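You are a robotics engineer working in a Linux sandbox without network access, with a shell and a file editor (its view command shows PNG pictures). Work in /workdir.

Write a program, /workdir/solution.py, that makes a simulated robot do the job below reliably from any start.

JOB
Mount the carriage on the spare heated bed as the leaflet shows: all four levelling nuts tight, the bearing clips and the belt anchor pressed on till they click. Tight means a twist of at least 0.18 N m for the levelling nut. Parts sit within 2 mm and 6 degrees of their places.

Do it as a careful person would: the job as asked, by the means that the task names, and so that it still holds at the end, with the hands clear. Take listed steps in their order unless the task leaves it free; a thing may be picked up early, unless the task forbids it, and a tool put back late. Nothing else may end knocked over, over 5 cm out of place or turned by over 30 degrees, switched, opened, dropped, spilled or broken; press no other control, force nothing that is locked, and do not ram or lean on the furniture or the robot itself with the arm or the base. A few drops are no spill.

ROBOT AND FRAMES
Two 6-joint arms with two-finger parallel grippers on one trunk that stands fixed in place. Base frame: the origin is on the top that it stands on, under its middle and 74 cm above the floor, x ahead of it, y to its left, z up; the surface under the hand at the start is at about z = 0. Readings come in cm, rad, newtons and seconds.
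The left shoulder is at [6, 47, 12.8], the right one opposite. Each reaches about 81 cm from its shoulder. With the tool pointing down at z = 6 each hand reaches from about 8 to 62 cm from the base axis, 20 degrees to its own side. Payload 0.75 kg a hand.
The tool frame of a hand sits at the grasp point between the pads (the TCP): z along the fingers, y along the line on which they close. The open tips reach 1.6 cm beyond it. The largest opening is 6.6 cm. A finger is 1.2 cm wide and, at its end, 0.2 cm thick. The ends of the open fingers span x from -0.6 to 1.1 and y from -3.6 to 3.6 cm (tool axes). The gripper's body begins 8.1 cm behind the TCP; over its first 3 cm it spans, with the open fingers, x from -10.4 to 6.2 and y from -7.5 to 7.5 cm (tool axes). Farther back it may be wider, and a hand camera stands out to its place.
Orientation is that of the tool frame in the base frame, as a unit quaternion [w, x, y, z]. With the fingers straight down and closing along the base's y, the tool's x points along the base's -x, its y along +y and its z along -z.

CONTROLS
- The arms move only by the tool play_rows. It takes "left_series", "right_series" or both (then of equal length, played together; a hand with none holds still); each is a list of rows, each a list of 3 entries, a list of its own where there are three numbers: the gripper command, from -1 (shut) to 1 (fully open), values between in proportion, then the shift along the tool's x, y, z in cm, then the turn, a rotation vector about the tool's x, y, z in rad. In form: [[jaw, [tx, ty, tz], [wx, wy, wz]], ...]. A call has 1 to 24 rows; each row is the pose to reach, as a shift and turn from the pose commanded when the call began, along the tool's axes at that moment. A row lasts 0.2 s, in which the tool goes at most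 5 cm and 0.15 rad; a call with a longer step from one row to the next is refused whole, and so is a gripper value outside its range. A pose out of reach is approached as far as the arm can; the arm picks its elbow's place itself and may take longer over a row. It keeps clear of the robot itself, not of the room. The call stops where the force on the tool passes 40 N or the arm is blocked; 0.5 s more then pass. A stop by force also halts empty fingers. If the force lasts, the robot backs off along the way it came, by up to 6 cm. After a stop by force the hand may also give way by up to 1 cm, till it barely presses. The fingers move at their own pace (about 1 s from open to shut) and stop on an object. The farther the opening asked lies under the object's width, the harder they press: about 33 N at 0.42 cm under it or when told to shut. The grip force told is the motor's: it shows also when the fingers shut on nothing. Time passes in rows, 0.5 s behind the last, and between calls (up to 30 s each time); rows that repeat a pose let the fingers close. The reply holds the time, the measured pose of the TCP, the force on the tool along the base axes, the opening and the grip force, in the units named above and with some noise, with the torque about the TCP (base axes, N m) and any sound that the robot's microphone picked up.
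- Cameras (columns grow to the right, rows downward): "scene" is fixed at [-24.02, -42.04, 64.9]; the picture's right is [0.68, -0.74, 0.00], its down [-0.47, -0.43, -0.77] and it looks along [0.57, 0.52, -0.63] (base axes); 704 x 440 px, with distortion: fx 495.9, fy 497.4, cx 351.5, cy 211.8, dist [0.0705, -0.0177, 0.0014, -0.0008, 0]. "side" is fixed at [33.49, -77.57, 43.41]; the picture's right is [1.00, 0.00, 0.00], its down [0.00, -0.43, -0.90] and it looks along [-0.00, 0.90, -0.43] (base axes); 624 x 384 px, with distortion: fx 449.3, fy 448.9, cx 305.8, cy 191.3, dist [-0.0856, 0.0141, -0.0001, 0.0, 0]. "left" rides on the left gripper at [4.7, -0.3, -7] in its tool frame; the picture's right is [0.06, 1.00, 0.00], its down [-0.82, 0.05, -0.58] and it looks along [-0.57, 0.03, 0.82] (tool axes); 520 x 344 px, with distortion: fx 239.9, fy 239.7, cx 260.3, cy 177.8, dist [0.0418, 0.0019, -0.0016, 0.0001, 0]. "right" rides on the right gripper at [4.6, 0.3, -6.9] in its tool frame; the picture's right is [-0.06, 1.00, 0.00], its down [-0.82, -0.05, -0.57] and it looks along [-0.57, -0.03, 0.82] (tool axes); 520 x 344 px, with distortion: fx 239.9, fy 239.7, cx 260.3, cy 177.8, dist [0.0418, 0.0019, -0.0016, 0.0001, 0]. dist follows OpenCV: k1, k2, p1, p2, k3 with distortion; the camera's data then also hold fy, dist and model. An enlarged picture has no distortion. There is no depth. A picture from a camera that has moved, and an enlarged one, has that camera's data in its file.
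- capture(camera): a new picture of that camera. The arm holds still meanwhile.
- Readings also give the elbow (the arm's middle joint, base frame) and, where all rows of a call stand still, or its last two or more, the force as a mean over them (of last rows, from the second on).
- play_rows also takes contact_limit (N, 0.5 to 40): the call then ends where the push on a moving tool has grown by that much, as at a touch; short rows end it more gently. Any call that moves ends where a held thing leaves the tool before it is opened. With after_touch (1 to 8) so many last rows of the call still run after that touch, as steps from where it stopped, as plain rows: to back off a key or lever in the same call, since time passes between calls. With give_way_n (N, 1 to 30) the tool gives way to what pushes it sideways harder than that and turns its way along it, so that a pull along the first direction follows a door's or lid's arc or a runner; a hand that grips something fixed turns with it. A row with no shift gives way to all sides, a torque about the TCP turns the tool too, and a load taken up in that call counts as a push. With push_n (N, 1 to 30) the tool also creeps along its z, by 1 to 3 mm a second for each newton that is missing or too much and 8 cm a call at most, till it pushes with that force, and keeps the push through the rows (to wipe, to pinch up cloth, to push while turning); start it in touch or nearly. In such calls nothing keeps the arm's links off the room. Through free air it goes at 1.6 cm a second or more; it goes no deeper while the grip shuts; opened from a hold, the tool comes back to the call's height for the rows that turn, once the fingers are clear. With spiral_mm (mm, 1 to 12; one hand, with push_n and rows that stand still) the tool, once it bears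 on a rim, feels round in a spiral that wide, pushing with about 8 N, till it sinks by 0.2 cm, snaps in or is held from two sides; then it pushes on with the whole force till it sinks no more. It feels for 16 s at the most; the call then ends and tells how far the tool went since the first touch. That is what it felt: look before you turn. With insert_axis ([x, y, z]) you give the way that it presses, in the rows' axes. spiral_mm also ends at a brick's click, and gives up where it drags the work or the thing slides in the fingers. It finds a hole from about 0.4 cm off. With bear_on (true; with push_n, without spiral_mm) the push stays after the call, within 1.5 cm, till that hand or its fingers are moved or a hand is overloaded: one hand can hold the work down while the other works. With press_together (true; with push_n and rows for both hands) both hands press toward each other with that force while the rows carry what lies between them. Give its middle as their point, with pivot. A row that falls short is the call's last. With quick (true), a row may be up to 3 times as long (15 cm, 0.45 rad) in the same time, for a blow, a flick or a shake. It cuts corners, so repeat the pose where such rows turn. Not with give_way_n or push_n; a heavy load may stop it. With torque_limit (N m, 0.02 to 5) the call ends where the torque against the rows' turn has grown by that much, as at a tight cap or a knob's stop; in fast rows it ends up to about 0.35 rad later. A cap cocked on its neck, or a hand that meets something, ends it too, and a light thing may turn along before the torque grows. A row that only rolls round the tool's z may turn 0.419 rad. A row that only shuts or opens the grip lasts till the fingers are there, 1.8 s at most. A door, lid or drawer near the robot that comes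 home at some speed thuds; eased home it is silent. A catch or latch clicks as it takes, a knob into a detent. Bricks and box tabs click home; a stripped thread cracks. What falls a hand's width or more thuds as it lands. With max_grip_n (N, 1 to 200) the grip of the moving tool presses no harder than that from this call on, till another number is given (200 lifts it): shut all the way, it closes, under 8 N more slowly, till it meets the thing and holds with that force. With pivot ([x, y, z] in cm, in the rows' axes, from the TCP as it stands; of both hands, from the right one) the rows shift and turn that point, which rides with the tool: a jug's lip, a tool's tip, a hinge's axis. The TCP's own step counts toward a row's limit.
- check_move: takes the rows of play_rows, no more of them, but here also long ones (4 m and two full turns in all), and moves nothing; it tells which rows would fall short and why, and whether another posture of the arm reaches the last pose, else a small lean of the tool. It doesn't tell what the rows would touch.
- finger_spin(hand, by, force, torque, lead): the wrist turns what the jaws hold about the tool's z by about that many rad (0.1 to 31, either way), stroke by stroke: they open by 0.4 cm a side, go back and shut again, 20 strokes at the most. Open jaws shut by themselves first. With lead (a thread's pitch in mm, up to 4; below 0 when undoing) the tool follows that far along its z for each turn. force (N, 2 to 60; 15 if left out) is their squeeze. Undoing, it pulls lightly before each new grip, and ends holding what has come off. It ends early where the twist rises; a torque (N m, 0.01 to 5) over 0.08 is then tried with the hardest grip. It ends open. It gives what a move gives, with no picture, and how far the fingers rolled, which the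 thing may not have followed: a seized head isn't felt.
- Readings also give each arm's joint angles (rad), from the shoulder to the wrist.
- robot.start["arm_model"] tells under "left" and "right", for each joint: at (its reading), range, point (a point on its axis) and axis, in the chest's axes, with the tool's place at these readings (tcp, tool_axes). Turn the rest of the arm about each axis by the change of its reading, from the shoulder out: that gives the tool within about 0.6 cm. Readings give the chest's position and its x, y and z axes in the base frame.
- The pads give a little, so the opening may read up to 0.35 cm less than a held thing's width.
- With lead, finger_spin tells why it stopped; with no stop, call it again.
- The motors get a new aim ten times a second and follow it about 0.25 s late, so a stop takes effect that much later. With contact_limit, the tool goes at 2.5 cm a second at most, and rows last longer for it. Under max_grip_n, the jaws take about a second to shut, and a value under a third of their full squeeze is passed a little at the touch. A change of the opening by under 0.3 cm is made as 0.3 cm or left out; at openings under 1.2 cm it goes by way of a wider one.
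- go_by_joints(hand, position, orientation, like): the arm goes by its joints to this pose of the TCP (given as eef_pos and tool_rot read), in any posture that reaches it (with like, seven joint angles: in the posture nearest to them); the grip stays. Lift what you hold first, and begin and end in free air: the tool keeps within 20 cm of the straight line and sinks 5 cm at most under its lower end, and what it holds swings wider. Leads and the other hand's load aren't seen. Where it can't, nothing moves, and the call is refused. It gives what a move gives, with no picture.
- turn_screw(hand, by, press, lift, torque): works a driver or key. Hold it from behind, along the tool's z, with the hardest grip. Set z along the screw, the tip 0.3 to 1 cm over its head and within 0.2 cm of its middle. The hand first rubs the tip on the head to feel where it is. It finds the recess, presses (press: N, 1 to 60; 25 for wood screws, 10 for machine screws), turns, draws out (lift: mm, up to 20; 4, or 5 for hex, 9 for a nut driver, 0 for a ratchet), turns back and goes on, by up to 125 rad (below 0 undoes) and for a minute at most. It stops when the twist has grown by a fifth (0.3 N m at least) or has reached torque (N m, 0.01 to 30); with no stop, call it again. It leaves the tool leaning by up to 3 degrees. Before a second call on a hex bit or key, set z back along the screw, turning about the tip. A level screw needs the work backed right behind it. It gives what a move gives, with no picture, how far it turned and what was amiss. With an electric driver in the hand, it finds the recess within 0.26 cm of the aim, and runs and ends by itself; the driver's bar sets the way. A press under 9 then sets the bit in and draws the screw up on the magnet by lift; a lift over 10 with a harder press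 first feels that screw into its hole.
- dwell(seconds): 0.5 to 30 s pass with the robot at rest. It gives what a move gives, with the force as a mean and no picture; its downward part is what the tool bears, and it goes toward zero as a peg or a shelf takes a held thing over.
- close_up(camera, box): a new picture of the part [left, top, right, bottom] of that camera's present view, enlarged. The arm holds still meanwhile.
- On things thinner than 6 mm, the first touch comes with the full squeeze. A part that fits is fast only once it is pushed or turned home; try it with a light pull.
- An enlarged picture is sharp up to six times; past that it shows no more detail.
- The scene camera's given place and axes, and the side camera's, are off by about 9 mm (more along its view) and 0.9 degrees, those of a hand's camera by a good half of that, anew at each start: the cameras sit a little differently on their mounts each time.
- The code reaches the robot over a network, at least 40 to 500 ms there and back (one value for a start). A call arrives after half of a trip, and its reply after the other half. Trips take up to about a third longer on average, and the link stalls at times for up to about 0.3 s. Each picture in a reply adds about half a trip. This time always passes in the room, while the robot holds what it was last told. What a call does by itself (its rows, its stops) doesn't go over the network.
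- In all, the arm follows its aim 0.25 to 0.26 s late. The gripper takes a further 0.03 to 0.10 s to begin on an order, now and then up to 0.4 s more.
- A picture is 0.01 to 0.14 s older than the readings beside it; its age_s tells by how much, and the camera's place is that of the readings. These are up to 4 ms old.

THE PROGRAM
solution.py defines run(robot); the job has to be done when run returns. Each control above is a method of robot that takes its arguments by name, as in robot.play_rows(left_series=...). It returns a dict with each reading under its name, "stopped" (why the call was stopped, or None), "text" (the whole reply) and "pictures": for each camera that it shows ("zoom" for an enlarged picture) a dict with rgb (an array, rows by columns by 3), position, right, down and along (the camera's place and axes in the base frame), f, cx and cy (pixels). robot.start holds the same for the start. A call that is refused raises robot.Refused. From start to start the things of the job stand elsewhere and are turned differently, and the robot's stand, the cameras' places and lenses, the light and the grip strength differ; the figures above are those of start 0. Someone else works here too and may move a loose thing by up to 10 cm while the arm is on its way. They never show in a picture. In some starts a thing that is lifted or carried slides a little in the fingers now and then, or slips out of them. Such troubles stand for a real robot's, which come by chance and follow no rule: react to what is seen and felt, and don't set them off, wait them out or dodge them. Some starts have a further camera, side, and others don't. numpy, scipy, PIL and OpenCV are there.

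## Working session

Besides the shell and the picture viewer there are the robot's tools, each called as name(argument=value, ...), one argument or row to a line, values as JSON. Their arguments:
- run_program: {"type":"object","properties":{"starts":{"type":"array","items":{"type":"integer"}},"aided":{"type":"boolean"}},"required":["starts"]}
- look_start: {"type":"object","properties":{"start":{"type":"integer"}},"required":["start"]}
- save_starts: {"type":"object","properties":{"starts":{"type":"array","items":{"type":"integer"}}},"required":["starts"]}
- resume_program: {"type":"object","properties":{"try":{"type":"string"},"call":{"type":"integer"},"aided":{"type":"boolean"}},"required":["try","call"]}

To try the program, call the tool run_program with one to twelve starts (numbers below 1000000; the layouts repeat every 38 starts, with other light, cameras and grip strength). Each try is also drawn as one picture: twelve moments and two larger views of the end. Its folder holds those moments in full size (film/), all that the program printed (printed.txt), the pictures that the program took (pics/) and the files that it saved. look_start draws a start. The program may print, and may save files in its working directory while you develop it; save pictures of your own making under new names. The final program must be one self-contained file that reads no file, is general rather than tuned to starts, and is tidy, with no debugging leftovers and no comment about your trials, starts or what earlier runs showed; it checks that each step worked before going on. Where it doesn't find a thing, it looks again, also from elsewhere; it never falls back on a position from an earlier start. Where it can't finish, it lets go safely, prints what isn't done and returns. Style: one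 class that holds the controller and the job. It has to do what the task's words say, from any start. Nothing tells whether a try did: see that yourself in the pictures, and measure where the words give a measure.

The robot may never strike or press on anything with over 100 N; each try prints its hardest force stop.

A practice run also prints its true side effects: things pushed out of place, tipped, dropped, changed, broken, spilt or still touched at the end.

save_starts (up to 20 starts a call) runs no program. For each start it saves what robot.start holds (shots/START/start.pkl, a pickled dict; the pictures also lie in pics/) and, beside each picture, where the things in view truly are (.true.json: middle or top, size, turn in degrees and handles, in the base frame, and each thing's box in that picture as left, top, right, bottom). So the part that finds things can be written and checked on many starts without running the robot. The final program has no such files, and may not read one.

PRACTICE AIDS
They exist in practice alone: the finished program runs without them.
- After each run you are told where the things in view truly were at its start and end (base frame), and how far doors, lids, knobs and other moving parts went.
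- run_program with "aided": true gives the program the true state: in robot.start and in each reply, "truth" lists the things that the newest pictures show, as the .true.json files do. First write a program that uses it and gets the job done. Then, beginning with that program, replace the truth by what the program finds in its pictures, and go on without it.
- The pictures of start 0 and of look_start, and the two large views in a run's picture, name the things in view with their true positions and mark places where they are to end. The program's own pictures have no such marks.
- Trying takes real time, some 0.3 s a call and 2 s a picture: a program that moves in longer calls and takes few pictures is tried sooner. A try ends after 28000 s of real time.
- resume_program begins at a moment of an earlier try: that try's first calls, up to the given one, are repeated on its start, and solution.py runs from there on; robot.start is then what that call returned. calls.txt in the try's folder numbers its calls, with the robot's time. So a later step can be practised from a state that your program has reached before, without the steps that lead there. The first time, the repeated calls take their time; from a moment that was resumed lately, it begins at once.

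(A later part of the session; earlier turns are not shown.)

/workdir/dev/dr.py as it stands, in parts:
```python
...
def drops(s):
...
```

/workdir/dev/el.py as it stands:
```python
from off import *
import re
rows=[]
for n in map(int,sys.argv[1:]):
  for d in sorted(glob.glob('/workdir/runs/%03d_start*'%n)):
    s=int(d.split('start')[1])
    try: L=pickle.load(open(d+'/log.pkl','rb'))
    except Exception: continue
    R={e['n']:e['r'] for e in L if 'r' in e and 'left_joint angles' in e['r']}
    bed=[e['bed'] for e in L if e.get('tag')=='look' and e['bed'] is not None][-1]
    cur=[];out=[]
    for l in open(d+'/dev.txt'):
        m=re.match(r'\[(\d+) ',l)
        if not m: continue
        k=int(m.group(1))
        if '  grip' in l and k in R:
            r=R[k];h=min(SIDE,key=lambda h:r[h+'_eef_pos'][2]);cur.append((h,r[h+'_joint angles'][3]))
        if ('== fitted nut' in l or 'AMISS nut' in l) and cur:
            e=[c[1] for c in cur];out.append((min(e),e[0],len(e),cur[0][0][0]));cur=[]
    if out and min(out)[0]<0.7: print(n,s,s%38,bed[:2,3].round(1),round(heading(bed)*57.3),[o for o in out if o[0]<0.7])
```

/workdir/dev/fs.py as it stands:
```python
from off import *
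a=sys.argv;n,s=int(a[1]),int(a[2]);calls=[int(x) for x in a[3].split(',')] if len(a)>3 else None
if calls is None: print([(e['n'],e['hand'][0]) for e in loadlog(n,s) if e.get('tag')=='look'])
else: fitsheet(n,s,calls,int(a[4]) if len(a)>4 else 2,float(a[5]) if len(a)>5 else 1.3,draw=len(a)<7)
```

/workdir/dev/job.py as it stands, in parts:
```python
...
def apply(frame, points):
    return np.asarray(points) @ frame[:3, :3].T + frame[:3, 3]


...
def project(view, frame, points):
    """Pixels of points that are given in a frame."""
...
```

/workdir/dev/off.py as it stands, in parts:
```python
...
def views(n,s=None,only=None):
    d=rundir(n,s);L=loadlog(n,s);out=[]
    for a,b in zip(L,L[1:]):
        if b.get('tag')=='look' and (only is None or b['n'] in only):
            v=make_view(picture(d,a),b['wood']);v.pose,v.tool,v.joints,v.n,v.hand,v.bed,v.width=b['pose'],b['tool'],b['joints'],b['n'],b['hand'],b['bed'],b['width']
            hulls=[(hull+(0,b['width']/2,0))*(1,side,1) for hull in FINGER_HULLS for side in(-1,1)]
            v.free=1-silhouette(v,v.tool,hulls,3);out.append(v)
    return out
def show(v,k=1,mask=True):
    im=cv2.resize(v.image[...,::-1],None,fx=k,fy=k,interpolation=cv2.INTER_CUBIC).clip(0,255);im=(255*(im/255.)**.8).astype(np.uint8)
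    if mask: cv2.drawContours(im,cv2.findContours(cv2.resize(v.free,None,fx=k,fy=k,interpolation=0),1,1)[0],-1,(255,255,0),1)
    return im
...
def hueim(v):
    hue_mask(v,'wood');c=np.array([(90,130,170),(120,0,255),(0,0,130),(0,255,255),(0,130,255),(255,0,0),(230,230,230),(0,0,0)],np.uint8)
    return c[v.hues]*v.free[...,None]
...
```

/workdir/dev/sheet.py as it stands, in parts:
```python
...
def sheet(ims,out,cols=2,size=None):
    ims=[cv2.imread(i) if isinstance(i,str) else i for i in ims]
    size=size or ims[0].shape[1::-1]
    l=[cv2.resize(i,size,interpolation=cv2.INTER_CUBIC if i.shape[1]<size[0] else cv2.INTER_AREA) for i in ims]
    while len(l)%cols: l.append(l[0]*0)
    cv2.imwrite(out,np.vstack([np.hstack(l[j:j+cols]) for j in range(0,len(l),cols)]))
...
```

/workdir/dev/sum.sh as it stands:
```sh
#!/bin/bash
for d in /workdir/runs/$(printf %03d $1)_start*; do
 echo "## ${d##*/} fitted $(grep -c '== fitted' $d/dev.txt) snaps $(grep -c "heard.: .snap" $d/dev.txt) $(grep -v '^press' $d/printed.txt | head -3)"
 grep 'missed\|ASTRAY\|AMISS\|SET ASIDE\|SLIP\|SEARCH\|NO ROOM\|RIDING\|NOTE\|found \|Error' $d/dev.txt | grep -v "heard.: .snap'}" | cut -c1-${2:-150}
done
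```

run_program(
  starts=[244,245,246,247,248,249,250,251,252,253,254,255],
)

```text
start 244: the program ran to its end; ended at 2404 s after 1600 calls; force stops 0; side effects: none; picture: runs/052_start244/film.png
truly, at the start (base frame, cm): bed carriage middle [29.4, 36.9, 1.6], turned -4.0 degrees; silicone spacer middle [49.2, 6.1, 0.9], turned 170.0 degrees; linear bearing middle [51.9, 10.7, 0.7], turned 96.0 degrees; silicone spacer middle [16.8, 12.5, 0.9], turned 142.0 degrees; linear bearing middle [19.8, -7.0, 0.7], turned -88.0 degrees; silicone spacer middle [21.6, 17.2, 0.9], turned 40.0 degrees; linear bearing middle [28.3, -14.6, 0.7], turned -75.0 degrees; silicone spacer middle [50.6, -31.4, 0.9], turned 91.0 degrees; linear bearing middle [50.8, -9.2, 0.7], turned 176.0 degrees; levelling nut middle [14.0, -27.5, 0.5], turned -6.0 degrees; levelling nut middle [51.7, 17.0, 0.5], turned 7.0 degrees; levelling nut middle [49.7, -18.2, 0.5], turned 123.0 degrees; levelling nut middle [43.6, -10.8, 0.5], turned 15.0 degrees; bearing clip middle [24.0, -31.3, 1.0], turned 40.0 degrees; bearing clip middle [12.5, -13.2, 1.0], turned 34.0 degrees; bearing clip middle [55.4, -19.8, 1.0], turned -32.0 degrees
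truly, at the end (base frame, cm): bed carriage middle [34.7, 8.1, 3.5], turned -90.0 degrees; silicone spacer middle [42.2, 18.1, 2.0], turned 82.0 degrees; linear bearing middle [31.3, 13.4, 4.0], turned 90.0 degrees; silicone spacer middle [27.2, 18.0, 2.0], turned 146.0 degrees; linear bearing middle [38.1, 2.9, 4.0], turned 90.0 degrees; silicone spacer middle [27.2, -1.9, 2.0], turned 168.0 degrees; linear bearing middle [31.3, 2.9, 4.0], turned -90.0 degrees; linear bearing middle [38.1, 13.4, 4.0], turned -90.0 degrees; levelling nut middle [42.2, 18.0, 3.8], turned -49.0 degrees; levelling nut middle [27.2, 18.0, 3.8], turned 79.0 degrees; levelling nut middle [27.2, -2.0, 3.8], turned 121.0 degrees; levelling nut middle [42.2, -2.0, 3.8], turned -1.0 degrees; bearing clip middle [31.3, 13.3, 4.3], turned -90.0 degrees; bearing clip middle [38.1, 2.9, 4.3], turned -90.0 degrees; bearing clip middle [31.3, 2.9, 4.3], turned 90.0 degrees; bearing clip middle [38.1, 13.3, 4.3], turned 90.0 degrees
press None stops None

start 245: the program ran to its end; ended at 2502 s after 1594 calls; force stops 0; side effects: none; picture: runs/052_start245/film.png
truly, at the start (base frame, cm): bed carriage middle [30.6, 46.7, 1.8], turned -147.0 degrees; silicone spacer middle [49.4, -0.9, 0.9], turned -156.0 degrees; linear bearing middle [24.7, -26.6, 0.7], turned -130.0 degrees; silicone spacer middle [33.9, -2.9, 0.9], turned 115.0 degrees; linear bearing middle [46.0, 3.3, 0.7], turned 180.0 degrees; silicone spacer middle [11.2, -18.7, 0.9], turned 9.0 degrees; linear bearing middle [21.9, -21.3, 0.7], turned 165.0 degrees; silicone spacer middle [44.3, -12.7, 0.9], turned -113.0 degrees; linear bearing middle [53.4, -19.8, 0.7], turned 168.0 degrees; levelling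 nut middle [39.7, -3.1, 0.5], turned -79.0 degrees; levelling nut middle [22.5, -5.2, 0.5], turned -150.0 degrees; levelling nut middle [37.9, -15.4, 0.5], turned 1.0 degrees; levelling nut middle [44.4, 11.2, 0.5], turned -165.0 degrees; bearing clip middle [47.4, 21.8, 1.0], turned -15.0 degrees; bearing clip middle [59.0, -12.9, 1.0], turned 35.0 degrees; bearing clip middle [38.2, -10.5, 1.0], turned 134.0 degrees
truly, at the end (base frame, cm): bed carriage middle [29.7, 13.1, 3.5], turned 90.0 degrees; silicone spacer middle [22.2, 23.1, 2.0], turned 7.0 degrees; linear bearing middle [26.3, 18.4, 4.0], turned -90.0 degrees; silicone spacer middle [37.3, 3.1, 2.0], turned 144.0 degrees; linear bearing middle [33.1, 8.0, 4.0], turned 90.0 degrees; silicone spacer middle [22.3, 3.1, 2.0], turned -5.0 degrees; linear bearing middle [33.1, 18.4, 4.0], turned -90.0 degrees; silicone spacer middle [37.3, 23.0, 2.0], turned -140.0 degrees; linear bearing middle [26.3, 7.9, 4.0], turned -90.0 degrees; levelling nut middle [37.3, 23.1, 3.8], turned 171.0 degrees; levelling nut middle [22.3, 3.1, 3.8], turned 162.0 degrees; levelling nut middle [37.3, 3.1, 3.8], turned -1.0 degrees; levelling nut middle [22.3, 23.1, 3.8], turned 150.0 degrees; bearing clip middle [26.3, 18.3, 4.3], turned 90.0 degrees; bearing clip middle [33.1, 18.3, 4.3], turned 90.0 degrees; bearing clip middle [26.3, 7.9, 4.3], turned -90.0 degrees
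press None stops None

start 246: the program ran to its end; ended at 3100 s after 1724 calls; force stops 1, the hardest at 40 N; side effects: none; picture: runs/052_start246/film.png
truly, at the start (base frame, cm): bed carriage middle [30.1, 41.6, 1.8], turned -139.0 degrees; silicone spacer middle [14.0, 0.4, 0.9], turned 163.0 degrees; linear bearing middle [49.0, 14.3, 0.7], turned -92.0 degrees; silicone spacer middle [17.9, 0.7, 0.9], turned -2.0 degrees; linear bearing middle [22.5, -19.5, 0.7], turned 73.0 degrees; silicone spacer middle [22.9, -28.2, 0.9], turned -115.0 degrees; linear bearing middle [59.7, -12.9, 0.7], turned -78.0 degrees; silicone spacer middle [48.3, -29.7, 0.9], turned -87.0 degrees; linear bearing middle [30.0, -12.3, 0.7], turned -83.0 degrees; levelling nut middle [38.7, -7.7, 0.5], turned -90.0 degrees; levelling nut middle [45.0, -10.5, 0.5], turned 150.0 degrees; levelling nut middle [46.6, -19.7, 0.5], turned -140.0 degrees; levelling nut middle [52.0, 1.4, 0.5], turned -24.0 degrees; bearing clip middle [28.3, -22.4, 1.0], turned -43.0 degrees; bearing clip middle [53.6, -16.7, 1.0], turned -132.0 degrees; bearing clip middle [11.1, 7.1, 1.0], turned -146.0 degrees
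truly, at the end (base frame, cm): bed carriage middle [34.7, 8.0, 3.5], turned -90.0 degrees; silicone spacer middle [27.2, -2.1, 2.0], turned 146.0 degrees; linear bearing middle [38.0, 2.9, 4.0], turned 90.0 degrees; silicone spacer middle [27.3, 18.0, 2.0], turned 4.0 degrees; linear bearing middle [31.3, 2.8, 4.0], turned 89.0 degrees; silicone spacer middle [42.2, -2.1, 2.0], turned -81.0 degrees; linear bearing middle [38.0, 13.2, 4.0], turned -90.0 degrees; silicone spacer middle [42.2, 17.9, 2.0], turned -99.0 degrees; linear bearing middle [31.3, 13.3, 4.0], turned -90.0 degrees; levelling nut middle [27.2, 18.0, 3.8], turned -108.0 degrees; levelling nut middle [27.2, -2.0, 3.8], turned 115.0 degrees; levelling nut middle [42.2, -2.0, 3.8], turned -157.0 degrees; levelling nut middle [42.2, 18.0, 3.8], turned -94.0 degrees; bearing clip middle [31.3, 13.2, 4.3], turned 90.0 degrees; bearing clip middle [38.1, 13.2, 4.3], turned -90.0 degrees; bearing clip middle [38.1, 2.8, 4.3], turned 90.0 degrees
press None stops 1, the hardest at 40 N

start 247: the program ran to its end; ended at 2227 s after 1481 calls; force stops 1, the hardest at 40 N; side effects: none; picture: runs/052_start247/film.png
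truly, at the start (base frame, cm): bed carriage middle [39.7, 41.3, 1.8], turned 70.0 degrees; silicone spacer middle [7.3, -21.5, 0.9], turned -152.0 degrees; linear bearing middle [18.6, -13.9, 0.7], turned -106.0 degrees; silicone spacer middle [43.1, -25.3, 0.9], turned 154.0 degrees; linear bearing middle [53.4, -8.0, 0.7], turned -134.0 degrees; silicone spacer middle [30.4, -18.8, 0.9], turned 88.0 degrees; linear bearing middle [42.0, -29.2, 0.7], turned 77.0 degrees; silicone spacer middle [19.7, 13.9, 0.9], turned -145.0 degrees; linear bearing middle [48.3, 6.4, 0.7], turned -6.0 degrees; levelling nut middle [14.9, 3.9, 0.5], turned -150.0 degrees; levelling nut middle [29.6, -12.0, 0.5], turned 63.0 degrees; levelling nut middle [51.3, -13.8, 0.5], turned 143.0 degrees; levelling nut middle [50.7, 0.4, 0.5], turned -38.0 degrees; bearing clip middle [44.9, -17.9, 1.0], turned 102.0 degrees; bearing clip middle [21.5, 2.6, 1.0], turned 10.0 degrees; bearing clip middle [14.3, -28.0, 1.0], turned 146.0 degrees
truly, at the end (base frame, cm): bed carriage middle [34.7, 8.1, 3.5], turned -90.0 degrees; silicone spacer middle [42.2, 18.0, 2.0], turned 127.0 degrees; linear bearing middle [38.0, 2.9, 4.0], turned 90.0 degrees; silicone spacer middle [42.2, -2.0, 2.0], turned -158.0 degrees; linear bearing middle [38.0, 13.3, 4.0], turned -90.0 degrees; silicone spacer middle [27.2, -1.9, 2.0], turned 101.0 degrees; linear bearing middle [31.3, 2.9, 4.0], turned 90.0 degrees; silicone spacer middle [27.2, 18.0, 2.0], turned -122.0 degrees; linear bearing middle [31.2, 13.3, 4.0], turned -90.0 degrees; levelling nut middle [42.2, -2.0, 3.8], turned -177.0 degrees; levelling nut middle [27.2, 18.0, 3.8], turned 44.0 degrees; levelling nut middle [27.2, -2.0, 3.8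], turned 126.0 degrees; levelling nut middle [42.2, 18.0, 3.8], turned -156.0 degrees; bearing clip middle [31.3, 2.9, 4.3], turned 90.0 degrees; bearing clip middle [38.1, 2.9, 4.3], turned -90.0 degrees; bearing clip middle [31.3, 13.3, 4.3], turned -90.0 degrees
press None stops 1, the hardest at 40 N

start 248: the program ran to its end; ended at 2535 s after 1595 calls; force stops 0; side effects: none; picture: runs/052_start248/film.png
truly, at the start (base frame, cm): bed carriage middle [26.9, 38.3, 1.7], turned -120.0 degrees; silicone spacer middle [18.2, -21.9, 0.9], turned -116.0 degrees; linear bearing middle [16.2, 2.8, 0.7], turned 64.0 degrees; silicone spacer middle [43.8, -24.3, 0.9], turned -160.0 degrees; linear bearing middle [51.9, 10.8, 0.7], turned -84.0 degrees; silicone spacer middle [17.8, -2.8, 0.9], turned -94.0 degrees; linear bearing middle [39.9, -7.3, 0.7], turned 102.0 degrees; silicone spacer middle [57.3, -21.3, 0.9], turned 112.0 degrees; linear bearing middle [24.5, -21.5, 0.7], turned -91.0 degrees; levelling nut middle [29.5, -22.6, 0.5], turned 95.0 degrees; levelling nut middle [46.1, -8.4, 0.5], turned 101.0 degrees; levelling nut middle [51.0, 4.7, 0.5], turned 8.0 degrees; levelling nut middle [48.2, -18.9, 0.5], turned -8.0 degrees; bearing clip middle [20.7, 12.1, 1.0], turned -127.0 degrees; bearing clip middle [52.5, -11.7, 1.0], turned 118.0 degrees; bearing clip middle [51.8, -31.1, 1.0], turned 145.0 degrees
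truly, at the end (base frame, cm): bed carriage middle [34.7, 8.1, 3.5], turned 90.0 degrees; silicone spacer middle [27.2, -1.9, 2.0], turned -108.0 degrees; linear bearing middle [38.0, 3.0, 4.0], turned -90.0 degrees; silicone spacer middle [27.3, 18.0, 2.0], turned -68.0 degrees; linear bearing middle [31.3, 13.4, 4.0], turned -90.0 degrees; silicone spacer middle [42.3, -1.9, 2.0], turned -66.0 degrees; linear bearing middle [38.0, 13.4, 4.0], turned 90.0 degrees; silicone spacer middle [42.2, 18.1, 2.0], turned 130.0 degrees; linear bearing middle [31.2, 2.9, 4.0], turned -90.0 degrees; levelling nut middle [27.2, -1.9, 3.8], turned 76.0 degrees; levelling nut middle [42.2, -1.9, 3.8], turned 85.0 degrees; levelling nut middle [27.2, 18.1, 3.8], turned -18.0 degrees; levelling nut middle [42.2, 18.1, 3.8], turned -25.0 degrees; bearing clip middle [38.1, 13.3, 4.3], turned 90.0 degrees; bearing clip middle [31.3, 2.9, 4.3], turned 90.0 degrees; bearing clip middle [31.3, 13.3, 4.3], turned -90.0 degrees
press None stops None

start 249: the program ran to its end; ended at 2657 s after 1539 calls; force stops 0; side effects: none; picture: runs/052_start249/film.png
truly, at the start (base frame, cm): bed carriage middle [40.1, 55.3, 1.5], turned -99.0 degrees; silicone spacer middle [22.0, 2.0, 0.9], turned -3.0 degrees; linear bearing middle [38.5, 2.2, 0.7], turned -134.0 degrees; silicone spacer middle [19.9, -14.4, 0.9], turned 162.0 degrees; linear bearing middle [29.6, -3.6, 0.7], turned -146.0 degrees; silicone spacer middle [34.5, -22.9, 0.9], turned 93.0 degrees; linear bearing middle [5.7, 5.5, 0.7], turned -142.0 degrees; silicone spacer middle [49.4, -8.7, 0.9], turned 173.0 degrees; linear bearing middle [44.6, -21.0, 0.7], turned 50.0 degrees; levelling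 nut middle [51.5, 12.1, 0.5], turned -66.0 degrees; levelling nut middle [52.6, 1.6, 0.5], turned 132.0 degrees; levelling nut middle [50.4, 33.5, 0.5], turned 39.0 degrees; levelling nut middle [7.4, -8.0, 0.5], turned 27.0 degrees; bearing clip middle [22.3, 34.0, 1.0], turned 26.0 degrees; bearing clip middle [61.4, -14.0, 1.0], turned -154.0 degrees; bearing clip middle [47.3, -2.5, 1.0], turned 93.0 degrees
truly, at the end (base frame, cm): bed carriage middle [34.7, 18.1, 3.5], turned -90.0 degrees; silicone spacer middle [42.2, 8.1, 2.0], turned -172.0 degrees; linear bearing middle [31.3, 23.4, 4.0], turned -90.0 degrees; silicone spacer middle [27.3, 28.0, 2.0], turned -173.0 degrees; linear bearing middle [38.0, 13.0, 4.0], turned 90.0 degrees; linear bearing middle [38.1, 23.4, 4.0], turned 90.0 degrees; silicone spacer middle [27.3, 8.1, 2.0], turned -173.0 degrees; linear bearing middle [31.2, 13.0, 4.0], turned -90.0 degrees; levelling nut middle [27.2, 8.1, 3.8], turned -14.0 degrees; levelling nut middle [42.3, 28.0, 3.8], turned 26.0 degrees; levelling nut middle [42.2, 8.0, 3.8], turned 160.0 degrees; levelling nut middle [27.3, 28.1, 3.8], turned -76.0 degrees; bearing clip middle [31.3, 23.3, 4.3], turned 90.0 degrees; bearing clip middle [38.1, 23.3, 4.3], turned 90.0 degrees; bearing clip middle [31.3, 12.9, 4.3], turned -90.0 degrees; bearing clip middle [38.1, 12.9, 4.3], turned -90.0 degrees
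press None stops None

start 250: the program ran to its end; ended at 2709 s after 1576 calls; force stops 0; side effects: none; picture: runs/052_start250/film.png
truly, at the start (base frame, cm): bed carriage middle [32.6, 36.8, 1.9], turned -177.0 degrees; silicone spacer middle [47.6, 5.2, 0.9], turned -112.0 degrees; linear bearing middle [51.2, 10.0, 0.7], turned -87.0 degrees; silicone spacer middle [20.2, 10.1, 0.9], turned 174.0 degrees; linear bearing middle [13.6, 1.6, 0.7], turned -168.0 degrees; silicone spacer middle [37.1, -31.9, 0.9], turned 88.0 degrees; linear bearing middle [24.9, -11.8, 0.7], turned -103.0 degrees; silicone spacer middle [53.7, -20.0, 0.9], turned 75.0 degrees; linear bearing middle [50.7, 0.9, 0.7], turned 152.0 degrees; levelling nut middle [20.1, -23.8, 0.5], turned -8.0 degrees; levelling nut middle [30.1, -27.2, 0.5], turned -94.0 degrees; levelling nut middle [42.3, -19.6, 0.5], turned 179.0 degrees; levelling nut middle [29.4, -18.7, 0.5], turned 101.0 degrees; bearing clip middle [43.8, -9.0, 1.0], turned -6.0 degrees; bearing clip middle [67.1, -16.9, 1.0], turned 178.0 degrees; bearing clip middle [31.5, -32.6, 1.0], turned 14.0 degrees
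truly, at the end (base frame, cm): bed carriage middle [34.7, 8.1, 3.5], turned 90.0 degrees; silicone spacer middle [27.2, 18.0, 2.0], turned -128.0 degrees; linear bearing middle [31.2, 13.3, 4.0], turned 90.0 degrees; silicone spacer middle [42.2, -1.9, 2.0], turned -156.0 degrees; linear bearing middle [38.1, 2.9, 4.0], turned -90.0 degrees; silicone spacer middle [42.3, 18.1, 2.0], turned 84.0 degrees; linear bearing middle [31.2, 2.9, 4.0], turned -90.0 degrees; silicone spacer middle [27.2, -1.9, 2.0], turned 106.0 degrees; linear bearing middle [38.1, 13.3, 4.0], turned 89.0 degrees; levelling nut middle [27.2, -2.0, 3.8], turned -57.0 degrees; levelling nut middle [42.2, 18.0, 3.8], turned -134.0 degrees; levelling nut middle [27.2, 18.0, 3.8], turned 176.0 degrees; levelling nut middle [42.2, -2.0, 3.8], turned 101.0 degrees; bearing clip middle [38.1, 2.9, 4.3], turned -90.0 degrees; bearing clip middle [38.1, 13.3, 4.3], turned -90.0 degrees; bearing clip middle [31.3, 13.3, 4.3], turned 90.0 degrees
press None stops None

start 251: the program ran to its end; ended at 2522 s after 1592 calls; force stops 0; side effects: none; picture: runs/052_start251/film.png
truly, at the start (base frame, cm): bed carriage middle [43.3, 42.1, 1.7], turned 97.0 degrees; silicone spacer middle [27.7, 23.4, 0.9], turned 27.0 degrees; linear bearing middle [23.7, 13.7, 0.7], turned 16.0 degrees; silicone spacer middle [55.0, -0.1, 0.9], turned 11.0 degrees; linear bearing middle [44.1, -30.5, 0.7], turned -62.0 degrees; silicone spacer middle [29.8, -21.0, 0.9], turned -101.0 degrees; linear bearing middle [16.1, 6.7, 0.7], turned 26.0 degrees; silicone spacer middle [20.3, -20.5, 0.9], turned 31.0 degrees; linear bearing middle [47.4, -14.8, 0.7], turned 59.0 degrees; levelling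 nut middle [53.0, -19.5, 0.5], turned -70.0 degrees; levelling nut middle [49.1, 13.5, 0.5], turned 94.0 degrees; levelling nut middle [49.5, -8.2, 0.5], turned 139.0 degrees; levelling nut middle [25.7, -11.1, 0.5], turned 178.0 degrees; bearing clip middle [42.3, -22.5, 1.0], turned 1.0 degrees; bearing clip middle [19.7, -24.5, 1.0], turned 20.0 degrees; bearing clip middle [47.3, -20.4, 1.0], turned 83.0 degrees
truly, at the end (base frame, cm): bed carriage middle [34.7, 8.1, 3.5], turned 90.0 degrees; silicone spacer middle [27.2, 18.0, 2.0], turned 38.0 degrees; linear bearing middle [31.4, 13.3, 4.0], turned 89.0 degrees; silicone spacer middle [42.2, 18.0, 2.0], turned -9.0 degrees; linear bearing middle [38.1, 13.3, 4.0], turned 90.0 degrees; silicone spacer middle [27.2, -1.9, 2.0], turned -97.0 degrees; linear bearing middle [38.1, 2.9, 4.0], turned -90.0 degrees; silicone spacer middle [42.3, -1.9, 2.0], turned 66.0 degrees; linear bearing middle [31.3, 2.9, 4.0], turned 88.0 degrees; levelling nut middle [42.2, 18.1, 3.8], turned -121.0 degrees; levelling nut middle [27.2, 18.1, 3.8], turned 35.0 degrees; levelling nut middle [42.2, -1.9, 3.8], turned 135.0 degrees; levelling nut middle [27.2, -1.9, 3.8], turned 143.0 degrees; bearing clip middle [38.1, 13.3, 4.3], turned -90.0 degrees; bearing clip middle [31.3, 2.9, 4.3], turned -90.0 degrees; bearing clip middle [38.1, 2.9, 4.3], turned 90.0 degrees
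press None stops None

start 252: the program ran to its end; ended at 2431 s after 1496 calls; force stops 0; side effects: none; picture: runs/052_start252/film.png
truly, at the start (base frame, cm): bed carriage middle [33.2, 36.3, 1.8], turned -82.0 degrees; silicone spacer middle [45.5, -6.3, 0.9], turned 44.0 degrees; linear bearing middle [10.1, -5.9, 0.7], turned 12.0 degrees; silicone spacer middle [20.1, -36.6, 0.9], turned 151.0 degrees; linear bearing middle [48.5, -10.7, 0.7], turned 72.0 degrees; silicone spacer middle [15.1, 5.0, 0.9], turned -147.0 degrees; linear bearing middle [16.8, -2.6, 0.7], turned 53.0 degrees; silicone spacer middle [41.6, -27.0, 0.9], turned 49.0 degrees; linear bearing middle [19.9, -9.1, 0.7], turned -36.0 degrees; levelling nut middle [62.7, -25.8, 0.5], turned -1.0 degrees; levelling nut middle [46.9, -19.9, 0.5], turned -113.0 degrees; levelling nut middle [46.8, -27.3, 0.5], turned -66.0 degrees; levelling nut middle [19.4, -17.7, 0.5], turned 119.0 degrees; bearing clip middle [49.5, 2.4, 1.0], turned 9.0 degrees; bearing clip middle [47.6, 18.3, 1.0], turned -169.0 degrees; bearing clip middle [60.4, -30.5, 1.0], turned 150.0 degrees
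truly, at the end (base frame, cm): bed carriage middle [34.7, 8.1, 3.5], turned -90.0 degrees; silicone spacer middle [42.3, 18.0, 2.0], turned -6.0 degrees; linear bearing middle [31.3, 13.3, 4.0], turned -90.0 degrees; silicone spacer middle [27.3, -2.0, 2.0], turned 173.0 degrees; linear bearing middle [38.1, 13.3, 4.0], turned 90.0 degrees; silicone spacer middle [27.2, 18.0, 2.0], turned -158.0 degrees; linear bearing middle [38.1, 2.8, 4.0], turned -91.0 degrees; silicone spacer middle [42.3, -1.9, 2.0], turned 113.0 degrees; linear bearing middle [31.3, 2.9, 4.0], turned -90.0 degrees; levelling nut middle [42.2, 18.0, 3.8], turned 133.0 degrees; levelling nut middle [27.3, -2.0, 3.8], turned -129.0 degrees; levelling nut middle [42.3, -2.0, 3.8], turned -50.0 degrees; levelling nut middle [27.2, 18.0, 3.8], turned -47.0 degrees; bearing clip middle [38.1, 13.3, 4.3], turned -90.0 degrees; bearing clip middle [31.3, 2.9, 4.3], turned -90.0 degrees; bearing clip middle [31.3, 13.3, 4.3], turned 90.0 degrees
press None stops None

start 253: the program ran to its end; ended at 2467 s after 1563 calls; force stops 0; side effects: none; picture: runs/052_start253/film.png
truly, at the start (base frame, cm): bed carriage middle [29.8, 36.0, 1.7], turned 41.0 degrees; silicone spacer middle [51.5, -11.6, 0.9], turned -169.0 degrees; linear bearing middle [16.0, -12.2, 0.7], turned -88.0 degrees; silicone spacer middle [31.4, -30.4, 0.9], turned -53.0 degrees; linear bearing middle [48.6, -26.6, 0.7], turned -70.0 degrees; silicone spacer middle [48.3, 5.5, 0.9], turned 93.0 degrees; linear bearing middle [36.4, -22.2, 1.1], turned -86.0 degrees; silicone spacer middle [35.3, -31.0, 0.9], turned -62.0 degrees; linear bearing middle [19.1, 0.2, 0.7], turned -65.0 degrees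; levelling nut middle [27.9, -15.8, 0.5], turned 95.0 degrees; levelling nut middle [18.2, -24.5, 0.5], turned -49.0 degrees; levelling nut middle [24.6, -21.7, 0.5], turned -91.0 degrees; levelling nut middle [55.0, -24.0, 0.5], turned 35.0 degrees; bearing clip middle [53.5, 3.4, 1.0], turned 31.0 degrees; bearing clip middle [21.4, -7.7, 1.0], turned 33.0 degrees; bearing clip middle [48.6, -4.6, 1.0], turned 31.0 degrees
truly, at the end (base frame, cm): bed carriage middle [34.7, 8.1, 3.5], turned -90.0 degrees; silicone spacer middle [42.2, 18.1, 2.0], turned 170.0 degrees; linear bearing middle [31.2, 13.4, 4.0], turned -90.0 degrees; silicone spacer middle [27.3, -2.0, 2.0], turned -11.0 degrees; linear bearing middle [38.1, 13.4, 4.0], turned -90.0 degrees; silicone spacer middle [27.2, 18.0, 2.0], turned 111.0 degrees; linear bearing middle [31.3, 2.9, 4.0], turned -90.0 degrees; silicone spacer middle [42.2, -1.9, 2.0], turned -5.0 degrees; linear bearing middle [38.1, 3.0, 4.0], turned 90.0 degrees; levelling nut middle [27.2, -1.9, 3.8], turned 64.0 degrees; levelling nut middle [42.2, -1.9, 3.8], turned -81.0 degrees; levelling nut middle [42.2, 18.1, 3.8], turned -133.0 degrees; levelling nut middle [27.2, 18.1, 3.8], turned 91.0 degrees; bearing clip middle [38.1, 13.3, 4.3], turned -90.0 degrees; bearing clip middle [38.1, 2.9, 4.3], turned -90.0 degrees; bearing clip middle [31.3, 2.9, 4.3], turned -90.0 degrees
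press None stops None

start 254: the program ran to its end; ended at 2738 s after 1555 calls; force stops 0; side effects: none; picture: runs/052_start254/film.png
truly, at the start (base frame, cm): bed carriage middle [26.4, 35.7, 1.6], turned -23.0 degrees; silicone spacer middle [29.1, -31.7, 0.9], turned -117.0 degrees; linear bearing middle [58.8, -20.1, 0.7], turned -83.0 degrees; silicone spacer middle [51.0, -18.3, 0.9], turned -8.0 degrees; linear bearing middle [54.3, 7.3, 0.7], turned 70.0 degrees; silicone spacer middle [28.6, -15.4, 0.9], turned -12.0 degrees; linear bearing middle [14.5, -10.3, 0.7], turned 112.0 degrees; silicone spacer middle [50.8, -9.7, 0.9], turned -154.0 degrees; linear bearing middle [24.9, -28.2, 0.7], turned -133.0 degrees; levelling nut middle [17.4, 2.4, 0.5], turned -145.0 degrees; levelling nut middle [24.0, -22.6, 0.5], turned -18.0 degrees; levelling nut middle [56.9, -11.8, 0.5], turned 16.0 degrees; levelling nut middle [20.3, -12.3, 0.5], turned 71.0 degrees; bearing clip middle [14.5, 14.7, 1.0], turned 96.0 degrees; bearing clip middle [52.4, -4.2, 1.0], turned -30.0 degrees; bearing clip middle [43.6, -28.8, 1.0], turned -92.0 degrees
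truly, at the end (base frame, cm): bed carriage middle [34.7, 8.1, 3.5], turned -90.0 degrees; silicone spacer middle [42.2, 18.1, 2.0], turned -103.0 degrees; linear bearing middle [31.2, 2.9, 4.0], turned -90.0 degrees; silicone spacer middle [27.2, -2.0, 2.0], turned 31.0 degrees; linear bearing middle [38.1, 13.3, 4.0], turned 89.0 degrees; silicone spacer middle [27.2, 18.1, 2.0], turned 67.0 degrees; linear bearing middle [31.3, 13.4, 4.0], turned 90.0 degrees; silicone spacer middle [42.2, -1.9, 2.0], turned -111.0 degrees; linear bearing middle [38.0, 2.9, 4.0], turned -90.0 degrees; levelling nut middle [42.2, -1.9, 3.8], turned -158.0 degrees; levelling nut middle [27.2, -1.9, 3.8], turned -66.0 degrees; levelling nut middle [42.2, 18.1, 3.8], turned -1.0 degrees; levelling nut middle [27.2, 18.1, 3.8], turned 57.0 degrees; bearing clip middle [38.1, 2.9, 4.3], turned -90.0 degrees; bearing clip middle [38.1, 13.3, 4.3], turned -91.0 degrees; bearing clip middle [31.3, 13.3, 4.3], turned 90.0 degrees
press None stops None

start 255: the program ran to its end; ended at 2928 s after 1671 calls; force stops 0; side effects: none; picture: runs/052_start255/film.png
truly, at the start (base frame, cm): bed carriage middle [38.9, 36.0, 1.9], turned 86.0 degrees; silicone spacer middle [14.6, -22.4, 0.9], turned 178.0 degrees; linear bearing middle [19.8, 13.0, 0.7], turned 47.0 degrees; silicone spacer middle [57.5, -16.5, 0.9], turned -154.0 degrees; linear bearing middle [23.6, -26.9, 0.7], turned -87.0 degrees; silicone spacer middle [21.1, 3.6, 0.9], turned 142.0 degrees; linear bearing middle [41.2, -20.2, 0.7], turned -106.0 degrees; silicone spacer middle [42.7, -13.5, 0.9], turned 94.0 degrees; linear bearing middle [13.1, 3.4, 0.7], turned 2.0 degrees;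 levelling nut middle [12.3, 8.3, 0.5], turned -18.0 degrees; levelling nut middle [55.6, -11.5, 0.5], turned 127.0 degrees; levelling nut middle [30.9, -24.1, 0.5], turned 73.0 degrees; levelling nut middle [49.8, -7.1, 0.5], turned 85.0 degrees; bearing clip middle [20.2, -19.2, 1.0], turned -172.0 degrees; bearing clip middle [37.1, -32.4, 1.0], turned -30.0 degrees; bearing clip middle [58.8, -20.9, 1.0], turned 94.0 degrees
truly, at the end (base frame, cm): bed carriage middle [34.7, 8.1, 3.5], turned -90.0 degrees; silicone spacer middle [27.2, -1.9, 2.0], turned 174.0 degrees; linear bearing middle [38.0, 3.0, 4.0], turned -90.0 degrees; linear bearing middle [38.0, 13.3, 4.0], turned -90.0 degrees; silicone spacer middle [27.2, 18.1, 2.0], turned 112.0 degrees; linear bearing middle [31.3, 2.9, 4.0], turned -90.0 degrees; silicone spacer middle [42.2, -2.0, 2.0], turned 145.0 degrees; linear bearing middle [31.3, 13.4, 4.0], turned -90.0 degrees; levelling nut middle [27.2, 18.1, 3.8], turned -26.0 degrees; levelling nut middle [42.2, 18.1, 3.8], turned 71.0 degrees; levelling nut middle [42.2, -1.9, 3.8], turned 57.0 degrees; levelling nut middle [27.2, -1.9, 3.8], turned 63.0 degrees; bearing clip middle [31.3, 2.9, 4.3], turned 90.0 degrees; bearing clip middle [31.3, 13.3, 4.3], turned 90.0 degrees; bearing clip middle [38.1, 13.3, 4.3], turned 90.0 degrees; bearing clip middle [38.1, 2.9, 4.3], turned -90.0 degrees
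press None stops None
```

```bash
cd /workdir; dev/sum.sh 52 130 | grep -v "row 2"; cd dev; OMP_NUM_THREADS=1 python el.py 52
```

```text
## 052_start244 fitted 18 snaps 5 
## 052_start245 fitted 18 snaps 5 
[133 246s] SET ASIDE spacer
## 052_start246 fitted 18 snaps 5 
[946 1716s] ASTRAY [-0.7   0.46 -0.05] 0.44591094145223614
[1553 2798s] NOTE play_rows {'stopped': 'stopped in row 4 (right hand): the force on the tool passed its limit at 40 N (the readin
## 052_start247 fitted 18 snaps 5 
[121 217s] NOTE play_rows {'stopped': 'stopped in row 1 (left hand): the force on the tool passed its limit at 40 N (the readings 
## 052_start248 fitted 18 snaps 5 
[1419 2220s] SEARCH clip
[1448 2278s] SEARCH clip
## 052_start249 fitted 18 snaps 5 
[1136 1984s] SEARCH bearing
## 052_start250 fitted 18 snaps 5 
[1066 1856s] AMISS bearing
[1077 1872s] SET ASIDE bearing
## 052_start251 fitted 18 snaps 5 
## 052_start252 fitted 18 snaps 5 
## 052_start253 fitted 18 snaps 5 
[1086 1756s] AMISS bearing
[1098 1773s] SET ASIDE bearing
## 052_start254 fitted 18 snaps 5 
## 052_start255 fitted 18 snaps 5 
[1228 2180s] SET ASIDE bearing
52 244 16 [35.2  8.2] 91 [(0.541, 0.576, 11, 'r')]
52 246 18 [36.1  7.6] 90 [(0.515, 0.522, 12, 'r')]
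52 247 19 [35.6  7.6] 89 [(0.639, 0.639, 14, 'r')]
52 248 20 [34.7  8.5] 91 [(0.572, 0.59, 11, 'r')]
52 250 22 [35.2  8. ] 90 [(0.606, 0.62, 11, 'r')]
52 251 23 [35.1  7.7] 90 [(0.639, 0.675, 10, 'r')]
52 252 24 [35.3  7.6] 89 [(0.675, 0.677, 10, 'r')]
52 253 25 [35.4  8.2] 90 [(0.585, 0.6, 9, 'r')]
52 254 26 [35.4  7.7] 89 [(0.66, 0.667, 10, 'r')]
52 255 27 [35.1  8.1] 90 [(0.565, 0.621, 8, 'r')]
```

```bash
cd /workdir; awk -F'[][ ]' '$2>=105 && $2<=134' runs/052_start245/dev.txt | grep -v "trim\|feel" | cut -c1-170; echo; awk -F'[][ ]' '$2>=1535 && $2<=1560' runs/052_start246/dev.txt | cut -c1-170; echo; awk -F'[][ ]' '$2>=1080 && $2<=1229' runs/052_start255/dev.txt | grep -v "trim\|feel\|held" | cut -c1-150 | tail -48
```

```text
[106 197s] stop 2.89 [0. 0.] [-0.4  -0.02 -2.87]
[111 203s] sight spacer 0.92/67 [-0.05 -0.06  0.04 -0.14 -0.28 -0.19]
[111 203s] misfit spacer 0.87/101 [ 0.02 -0.04 -0.    0.12 -0.21 -0.04]
[111 203s] == fitted spacer
[126 231s] picked spacer [49.75 -0.77  0.03] [0.01 0.   2.29] 1.28 left (20, 0) [0. 0. 0.] [ 0.03 -0.02 -0.03]
[133 246s] held 0.83
[133 246s] gauge 0.00/0 [ 0.  0.  0.  0.  0. -0.] [0.01 0.   2.29] [  9.78 -16.58]
[133 246s] SET ASIDE spacer

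[1536 2774s]   feel 0.35 0.12 [32.7   2.66] [3.0, 6.1, 10.7]
[1537 2776s]   feel 0.36 0.38 [32.7   2.66] [0.1, 1.6, 8.8]
[1538 2777s]   feel 0.36 0.63 [32.71  2.66] [-0.9, -1.4, 7.0]
[1538 2777s] stop 0.54 [ 0.   -0.06] [-0.1   0.01 -0.54]
[1541 2780s] held 0.94
[1541 2780s] gauge 0.92/164 [ 0.2   0.17 -0.02 -0.01 -0.17  0.06] [ 0.29 -0.03  2.35] [1.02 1.11]
[1542 2780s] held 0.91
[1542 2780s] gauge 0.90/151 [ 0.21  0.17 -0.04 -0.02 -0.18  0.06] [ 0.27 -0.02  2.36] [1.02 1.31]
[1542 2780s]   trim [ 0.03  0.16 -0.02]
[1543 2784s]   trim [ 0.    0.03 -0.05]
[1545 2786s]   feel 0.60 0.15 [32.62  2.66] [-5.1, -10.2, -1.6]
[1546 2788s]   feel 0.55 0.35 [32.62  2.68] [-2.4, -4.9, -0.3]
[1547 2789s]   feel 0.23 0.27 [32.62  2.64] [-4.2, -6.7, -0.4]
[1548 2790s]   feel 0.12 0.41 [32.65  2.65] [1.6, 1.9, 2.1]
[1549 2792s]   feel 0.07 0.53 [32.64  2.64] [1.8, 3.2, 2.4]
[1549 2792s] stop 0.25 [ 0.   -0.02] [-0.06  0.02 -0.25]
[1550 2793s] press 10 [32.61  2.61  3.38] [6.3, 13.3, 16.3] False
[1551 2795s] press 16 [32.6   2.58  3.37] [10.5, 19.5, 20.1] False
[1552 2796s] NOTE play_rows {'heard': 'snap'}
[1552 2796s] press 22 [32.66  2.51  3.29] [14.9, 27.0, 20.9] True
[1553 2798s] NOTE play_rows {'stopped': 'stopped in row 4 (right hand): the force on the tool passed its limit at 40 N (the readings are from after the stop); the command
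[1554 2799s] home 22 [32.65  2.55  3.29] [-1.4, -0.9, -2.3] True
[1558 2806s] == fitted clip

[1082 1978s] stop 0.33 [ 0.   -0.06] [-0.1  -0.   -0.31]
[1085 1982s] gauge 0.84/168 [ 0.11  0.08  0.04  0.04 -0.27 -0.32] [0.1  0.01 2.28] [ 8.69 -0.82]
[1086 1982s] gauge 0.69/146 [ 0.16  0.09  0.05  0.04 -0.25 -0.31] [ 0.06 -0.    2.29] [8.66 0.12]
[1089 1987s] stop 0.26 [ 0.   -0.08] [-0.1  -0.15 -0.24]
[1092 1990s] gauge 0.82/153 [ 0.1   0.07 -0.01  0.03  0.01 -0.37] [ 0.08 -0.01  2.3 ] [8.63 0.  ]
[1093 1990s] gauge 0.82/161 [ 0.12  0.07 -0.01  0.01  0.01 -0.34] [ 0.06 -0.    2.29] [ 8.63 -0.03]
[1100 2002s] stop 0.29 [0.   0.08] [-0.03  0.11 -0.29]
[1103 2005s] gauge 0.78/135 [ 0.09  0.09 -0.01  0.02  0.02 -0.35] [ 0.08 -0.01  2.3 ] [ 8.62 -0.03]
[1104 2005s] gauge 0.73/138 [ 0.09  0.1  -0.02  0.    0.   -0.34] [0.06 0.01 2.29] [ 8.59 -0.24]
[1114 2022s] stop 0.30 [ 0.   -0.06] [-0.07  0.01 -0.3 ]
[1117 2025s] gauge 0.74/139 [ 0.13  0.08 -0.    0.08 -0.05 -0.44] [0.07 0.   2.29] [ 8.59 -0.46]
[1118 2025s] gauge 0.72/149 [ 0.14  0.08  0.    0.06 -0.05 -0.44] [ 0.05 -0.    2.28] [8.59 0.14]
[1123 2033s] stop 0.28 [ 0.   -0.08] [-0.11 -0.07 -0.27]
[1126 2036s] gauge 0.80/164 [ 0.1   0.06 -0.01  0.02  0.01 -0.36] [ 0.08 -0.    2.3 ] [ 8.54 -0.07]
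[1127 2036s] gauge 0.75/162 [ 0.11  0.07 -0.01 -0.   -0.   -0.36] [0.06 0.02 2.28] [ 8.48 -1.02]
[1135 2050s] stop 0.27 [0.   0.08] [-0.01  0.06 -0.27]
[1138 2053s] gauge 0.83/146 [ 0.12  0.05  0.03 -0.04 -0.06 -0.37] [0.09 0.01 2.3 ] [ 8.49 -0.95]
[1139 2053s] gauge 0.73/144 [ 0.13  0.06  0.03 -0.05 -0.07 -0.36] [0.07 0.03 2.27] [ 8.36 -1.2 ]
[1147 2066s] stop 0.28 [0.   0.18] [-0.1   0.18 -0.26]
[1150 2069s] gauge 0.87/184 [ 0.16  0.05 -0.04 -0.1  -0.16 -0.39] [0.09 0.02 2.29] [ 8.37 -1.13]
[1151 2069s] gauge 0.68/147 [ 0.15  0.12 -0.04 -0.09 -0.16 -0.43] [0.08 0.03 2.26] [ 8.34 -0.98]
[1161 2086s] stop 0.38 [-0.04 -0.1 ] [-0.04 -0.23 -0.38]
[1164 2089s] gauge 0.80/168 [ 0.11  0.08  0.01  0.01 -0.   -0.32] [0.09 0.02 2.28] [ 8.34 -0.99]
[1165 2089s] gauge 0.82/173 [ 0.12  0.09  0.   -0.02 -0.01 -0.3 ] [0.07 0.02 2.27] [ 8.21 -0.95]
[1171 2100s] stop 0.29 [-0.04 -0.1 ] [-0.09 -0.12 -0.28]
[1174 2103s] gauge 0.80/145 [ 0.11  0.06 -0.    0.05  0.04 -0.41] [0.08 0.01 2.29] [ 8.21 -0.89]
[1175 2103s] gauge 0.73/148 [ 0.12  0.06 -0.01  0.03  0.03 -0.39] [0.07 0.03 2.26] [ 8.08 -1.03]
[1186 2122s] stop 0.31 [0.   0.26] [-0.04  0.32 -0.31]
[1189 2125s] gauge 0.81/162 [ 0.13  0.05  0.02  0.06 -0.13 -0.39] [0.09 0.02 2.29] [ 8.07 -1.01]
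[1190 2125s] gauge 0.76/155 [ 0.12  0.06  0.01  0.03 -0.15 -0.36] [0.07 0.02 2.26] [ 7.97 -0.66]
[1196 2135s] stop 0.30 [-0.02  0.24] [-0.07  0.17 -0.29]
[1199 2138s] gauge 0.81/141 [ 0.14  0.05 -0.08 -0.02 -0.18 -0.38] [0.08 0.01 2.29] [ 7.97 -0.67]
[1200 2138s] gauge 0.77/120 [ 0.19  0.06 -0.07 -0.02 -0.16 -0.38] [0.06 0.02 2.27] [ 7.96 -0.65]
[1207 2149s] stop 0.41 [-0.06 -0.06] [-0.07 -0.16 -0.4 ]
[1210 2152s] gauge 0.85/157 [ 0.13  0.07  0.   -0.03 -0.11 -0.36] [0.08 0.01 2.29] [ 7.96 -0.65]
[1211 2152s] gauge 0.84/158 [ 0.13  0.08 -0.01 -0.05 -0.12 -0.33] [0.07 0.02 2.26] [ 7.94 -0.74]
[1225 2175s] stop 0.35 [-0.06 -0.06] [-0.12 -0.1  -0.33]
[1228 2180s] SET ASIDE bearing
```

```bash
cd /workdir/dev; OMP_NUM_THREADS=1 python fs.py 52 245 133 1 1.5 2>&1 | tail -3; awk -F'[][ ]' '$2>=134 && $2<=185' ../runs/052_start245/dev.txt | grep  "gauge\|picked\|stop" | cut -c1-170
```

```text
[159 283s] picked spacer [16.22  0.04  0.08] [0.18 0.   2.11] 1.25 left (0, 0) [0. 0. 0.] [-0.09  0.1  -0.09]
[164 291s] gauge 0.93/38 [-0.12 -0.    0.   -0.    0.02 -0.05] [0.17 0.01 2.12] [-0.42 -0.09]
[167 294s] gauge 0.95/42 [-0.11 -0.03  0.   -0.    0.01 -0.07] [0.17 0.01 2.12] [-0.38 -0.15]
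[168 294s] gauge 0.87/129 [-0.13 -0.04  0.   -0.    0.01 -0.08] [0.15 0.03 2.18] [-0.4  -2.43]
[176 305s] stop 2.96 [0. 0.] [ 0.18 -0.01 -2.96]
```

View /workdir/v/a.png

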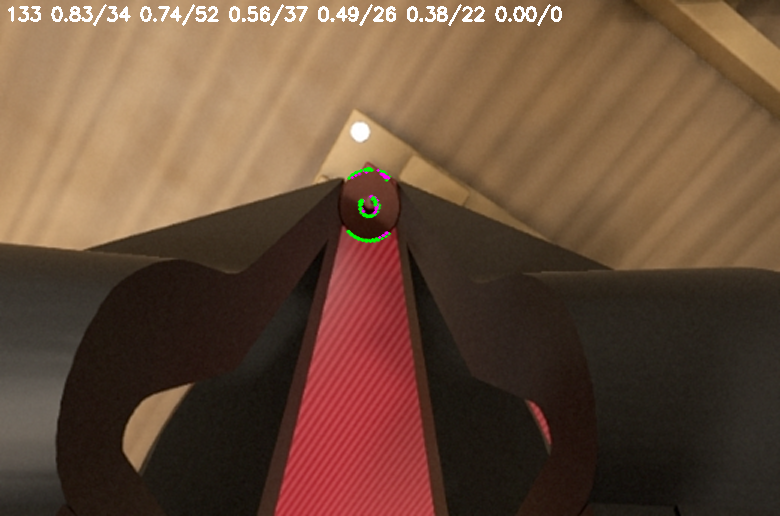

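```bash
cd /workdir/dev; cat > dr2.py <<'E'
from dr import *
kind=sys.argv[1];ims=[]
for s in (5,6,11,12):
    D=[d for d in drops(s) if d.kind==kind and (d.t is None or d.t['centre'][2]>1.3)]
    V={v.n:v for v in views(51,s,[k for d in D for k in d.views])}
    for d in D:
        c=np.array(d.t['centre']) if d.t else apply(d.bed,d.p*(1,1,0.2))
        for k in d.views[:2]:
            v=V[k];u,w=np.round(project(v,np.eye(4),c)).astype(int);r=40 if d.t else 80
            a=np.pad(show(v,1,False),((200,200),(200,200),(0,0)))[w+200-r:w+200+r,u+200-r:u+200+r]
            b=np.pad(hueim(v),((200,200),(200,200),(0,0)))[w+200-r:w+200+r,u+200-r:u+200+r]
            im=np.hstack([cv2.resize(a,(160,160),interpolation=cv2.INTER_CUBIC),cv2.resize(b,(160,160),interpolation=0)])
            cv2.putText(im,'%d/%d'%(s,k),(2,12),0,.4,(255,255,255),1);ims.append(im)
sheet(ims,'/workdir/v/a.png',4)
E
OMP_NUM_THREADS=1 python dr2.py bearing
```

```text
(no output)
```

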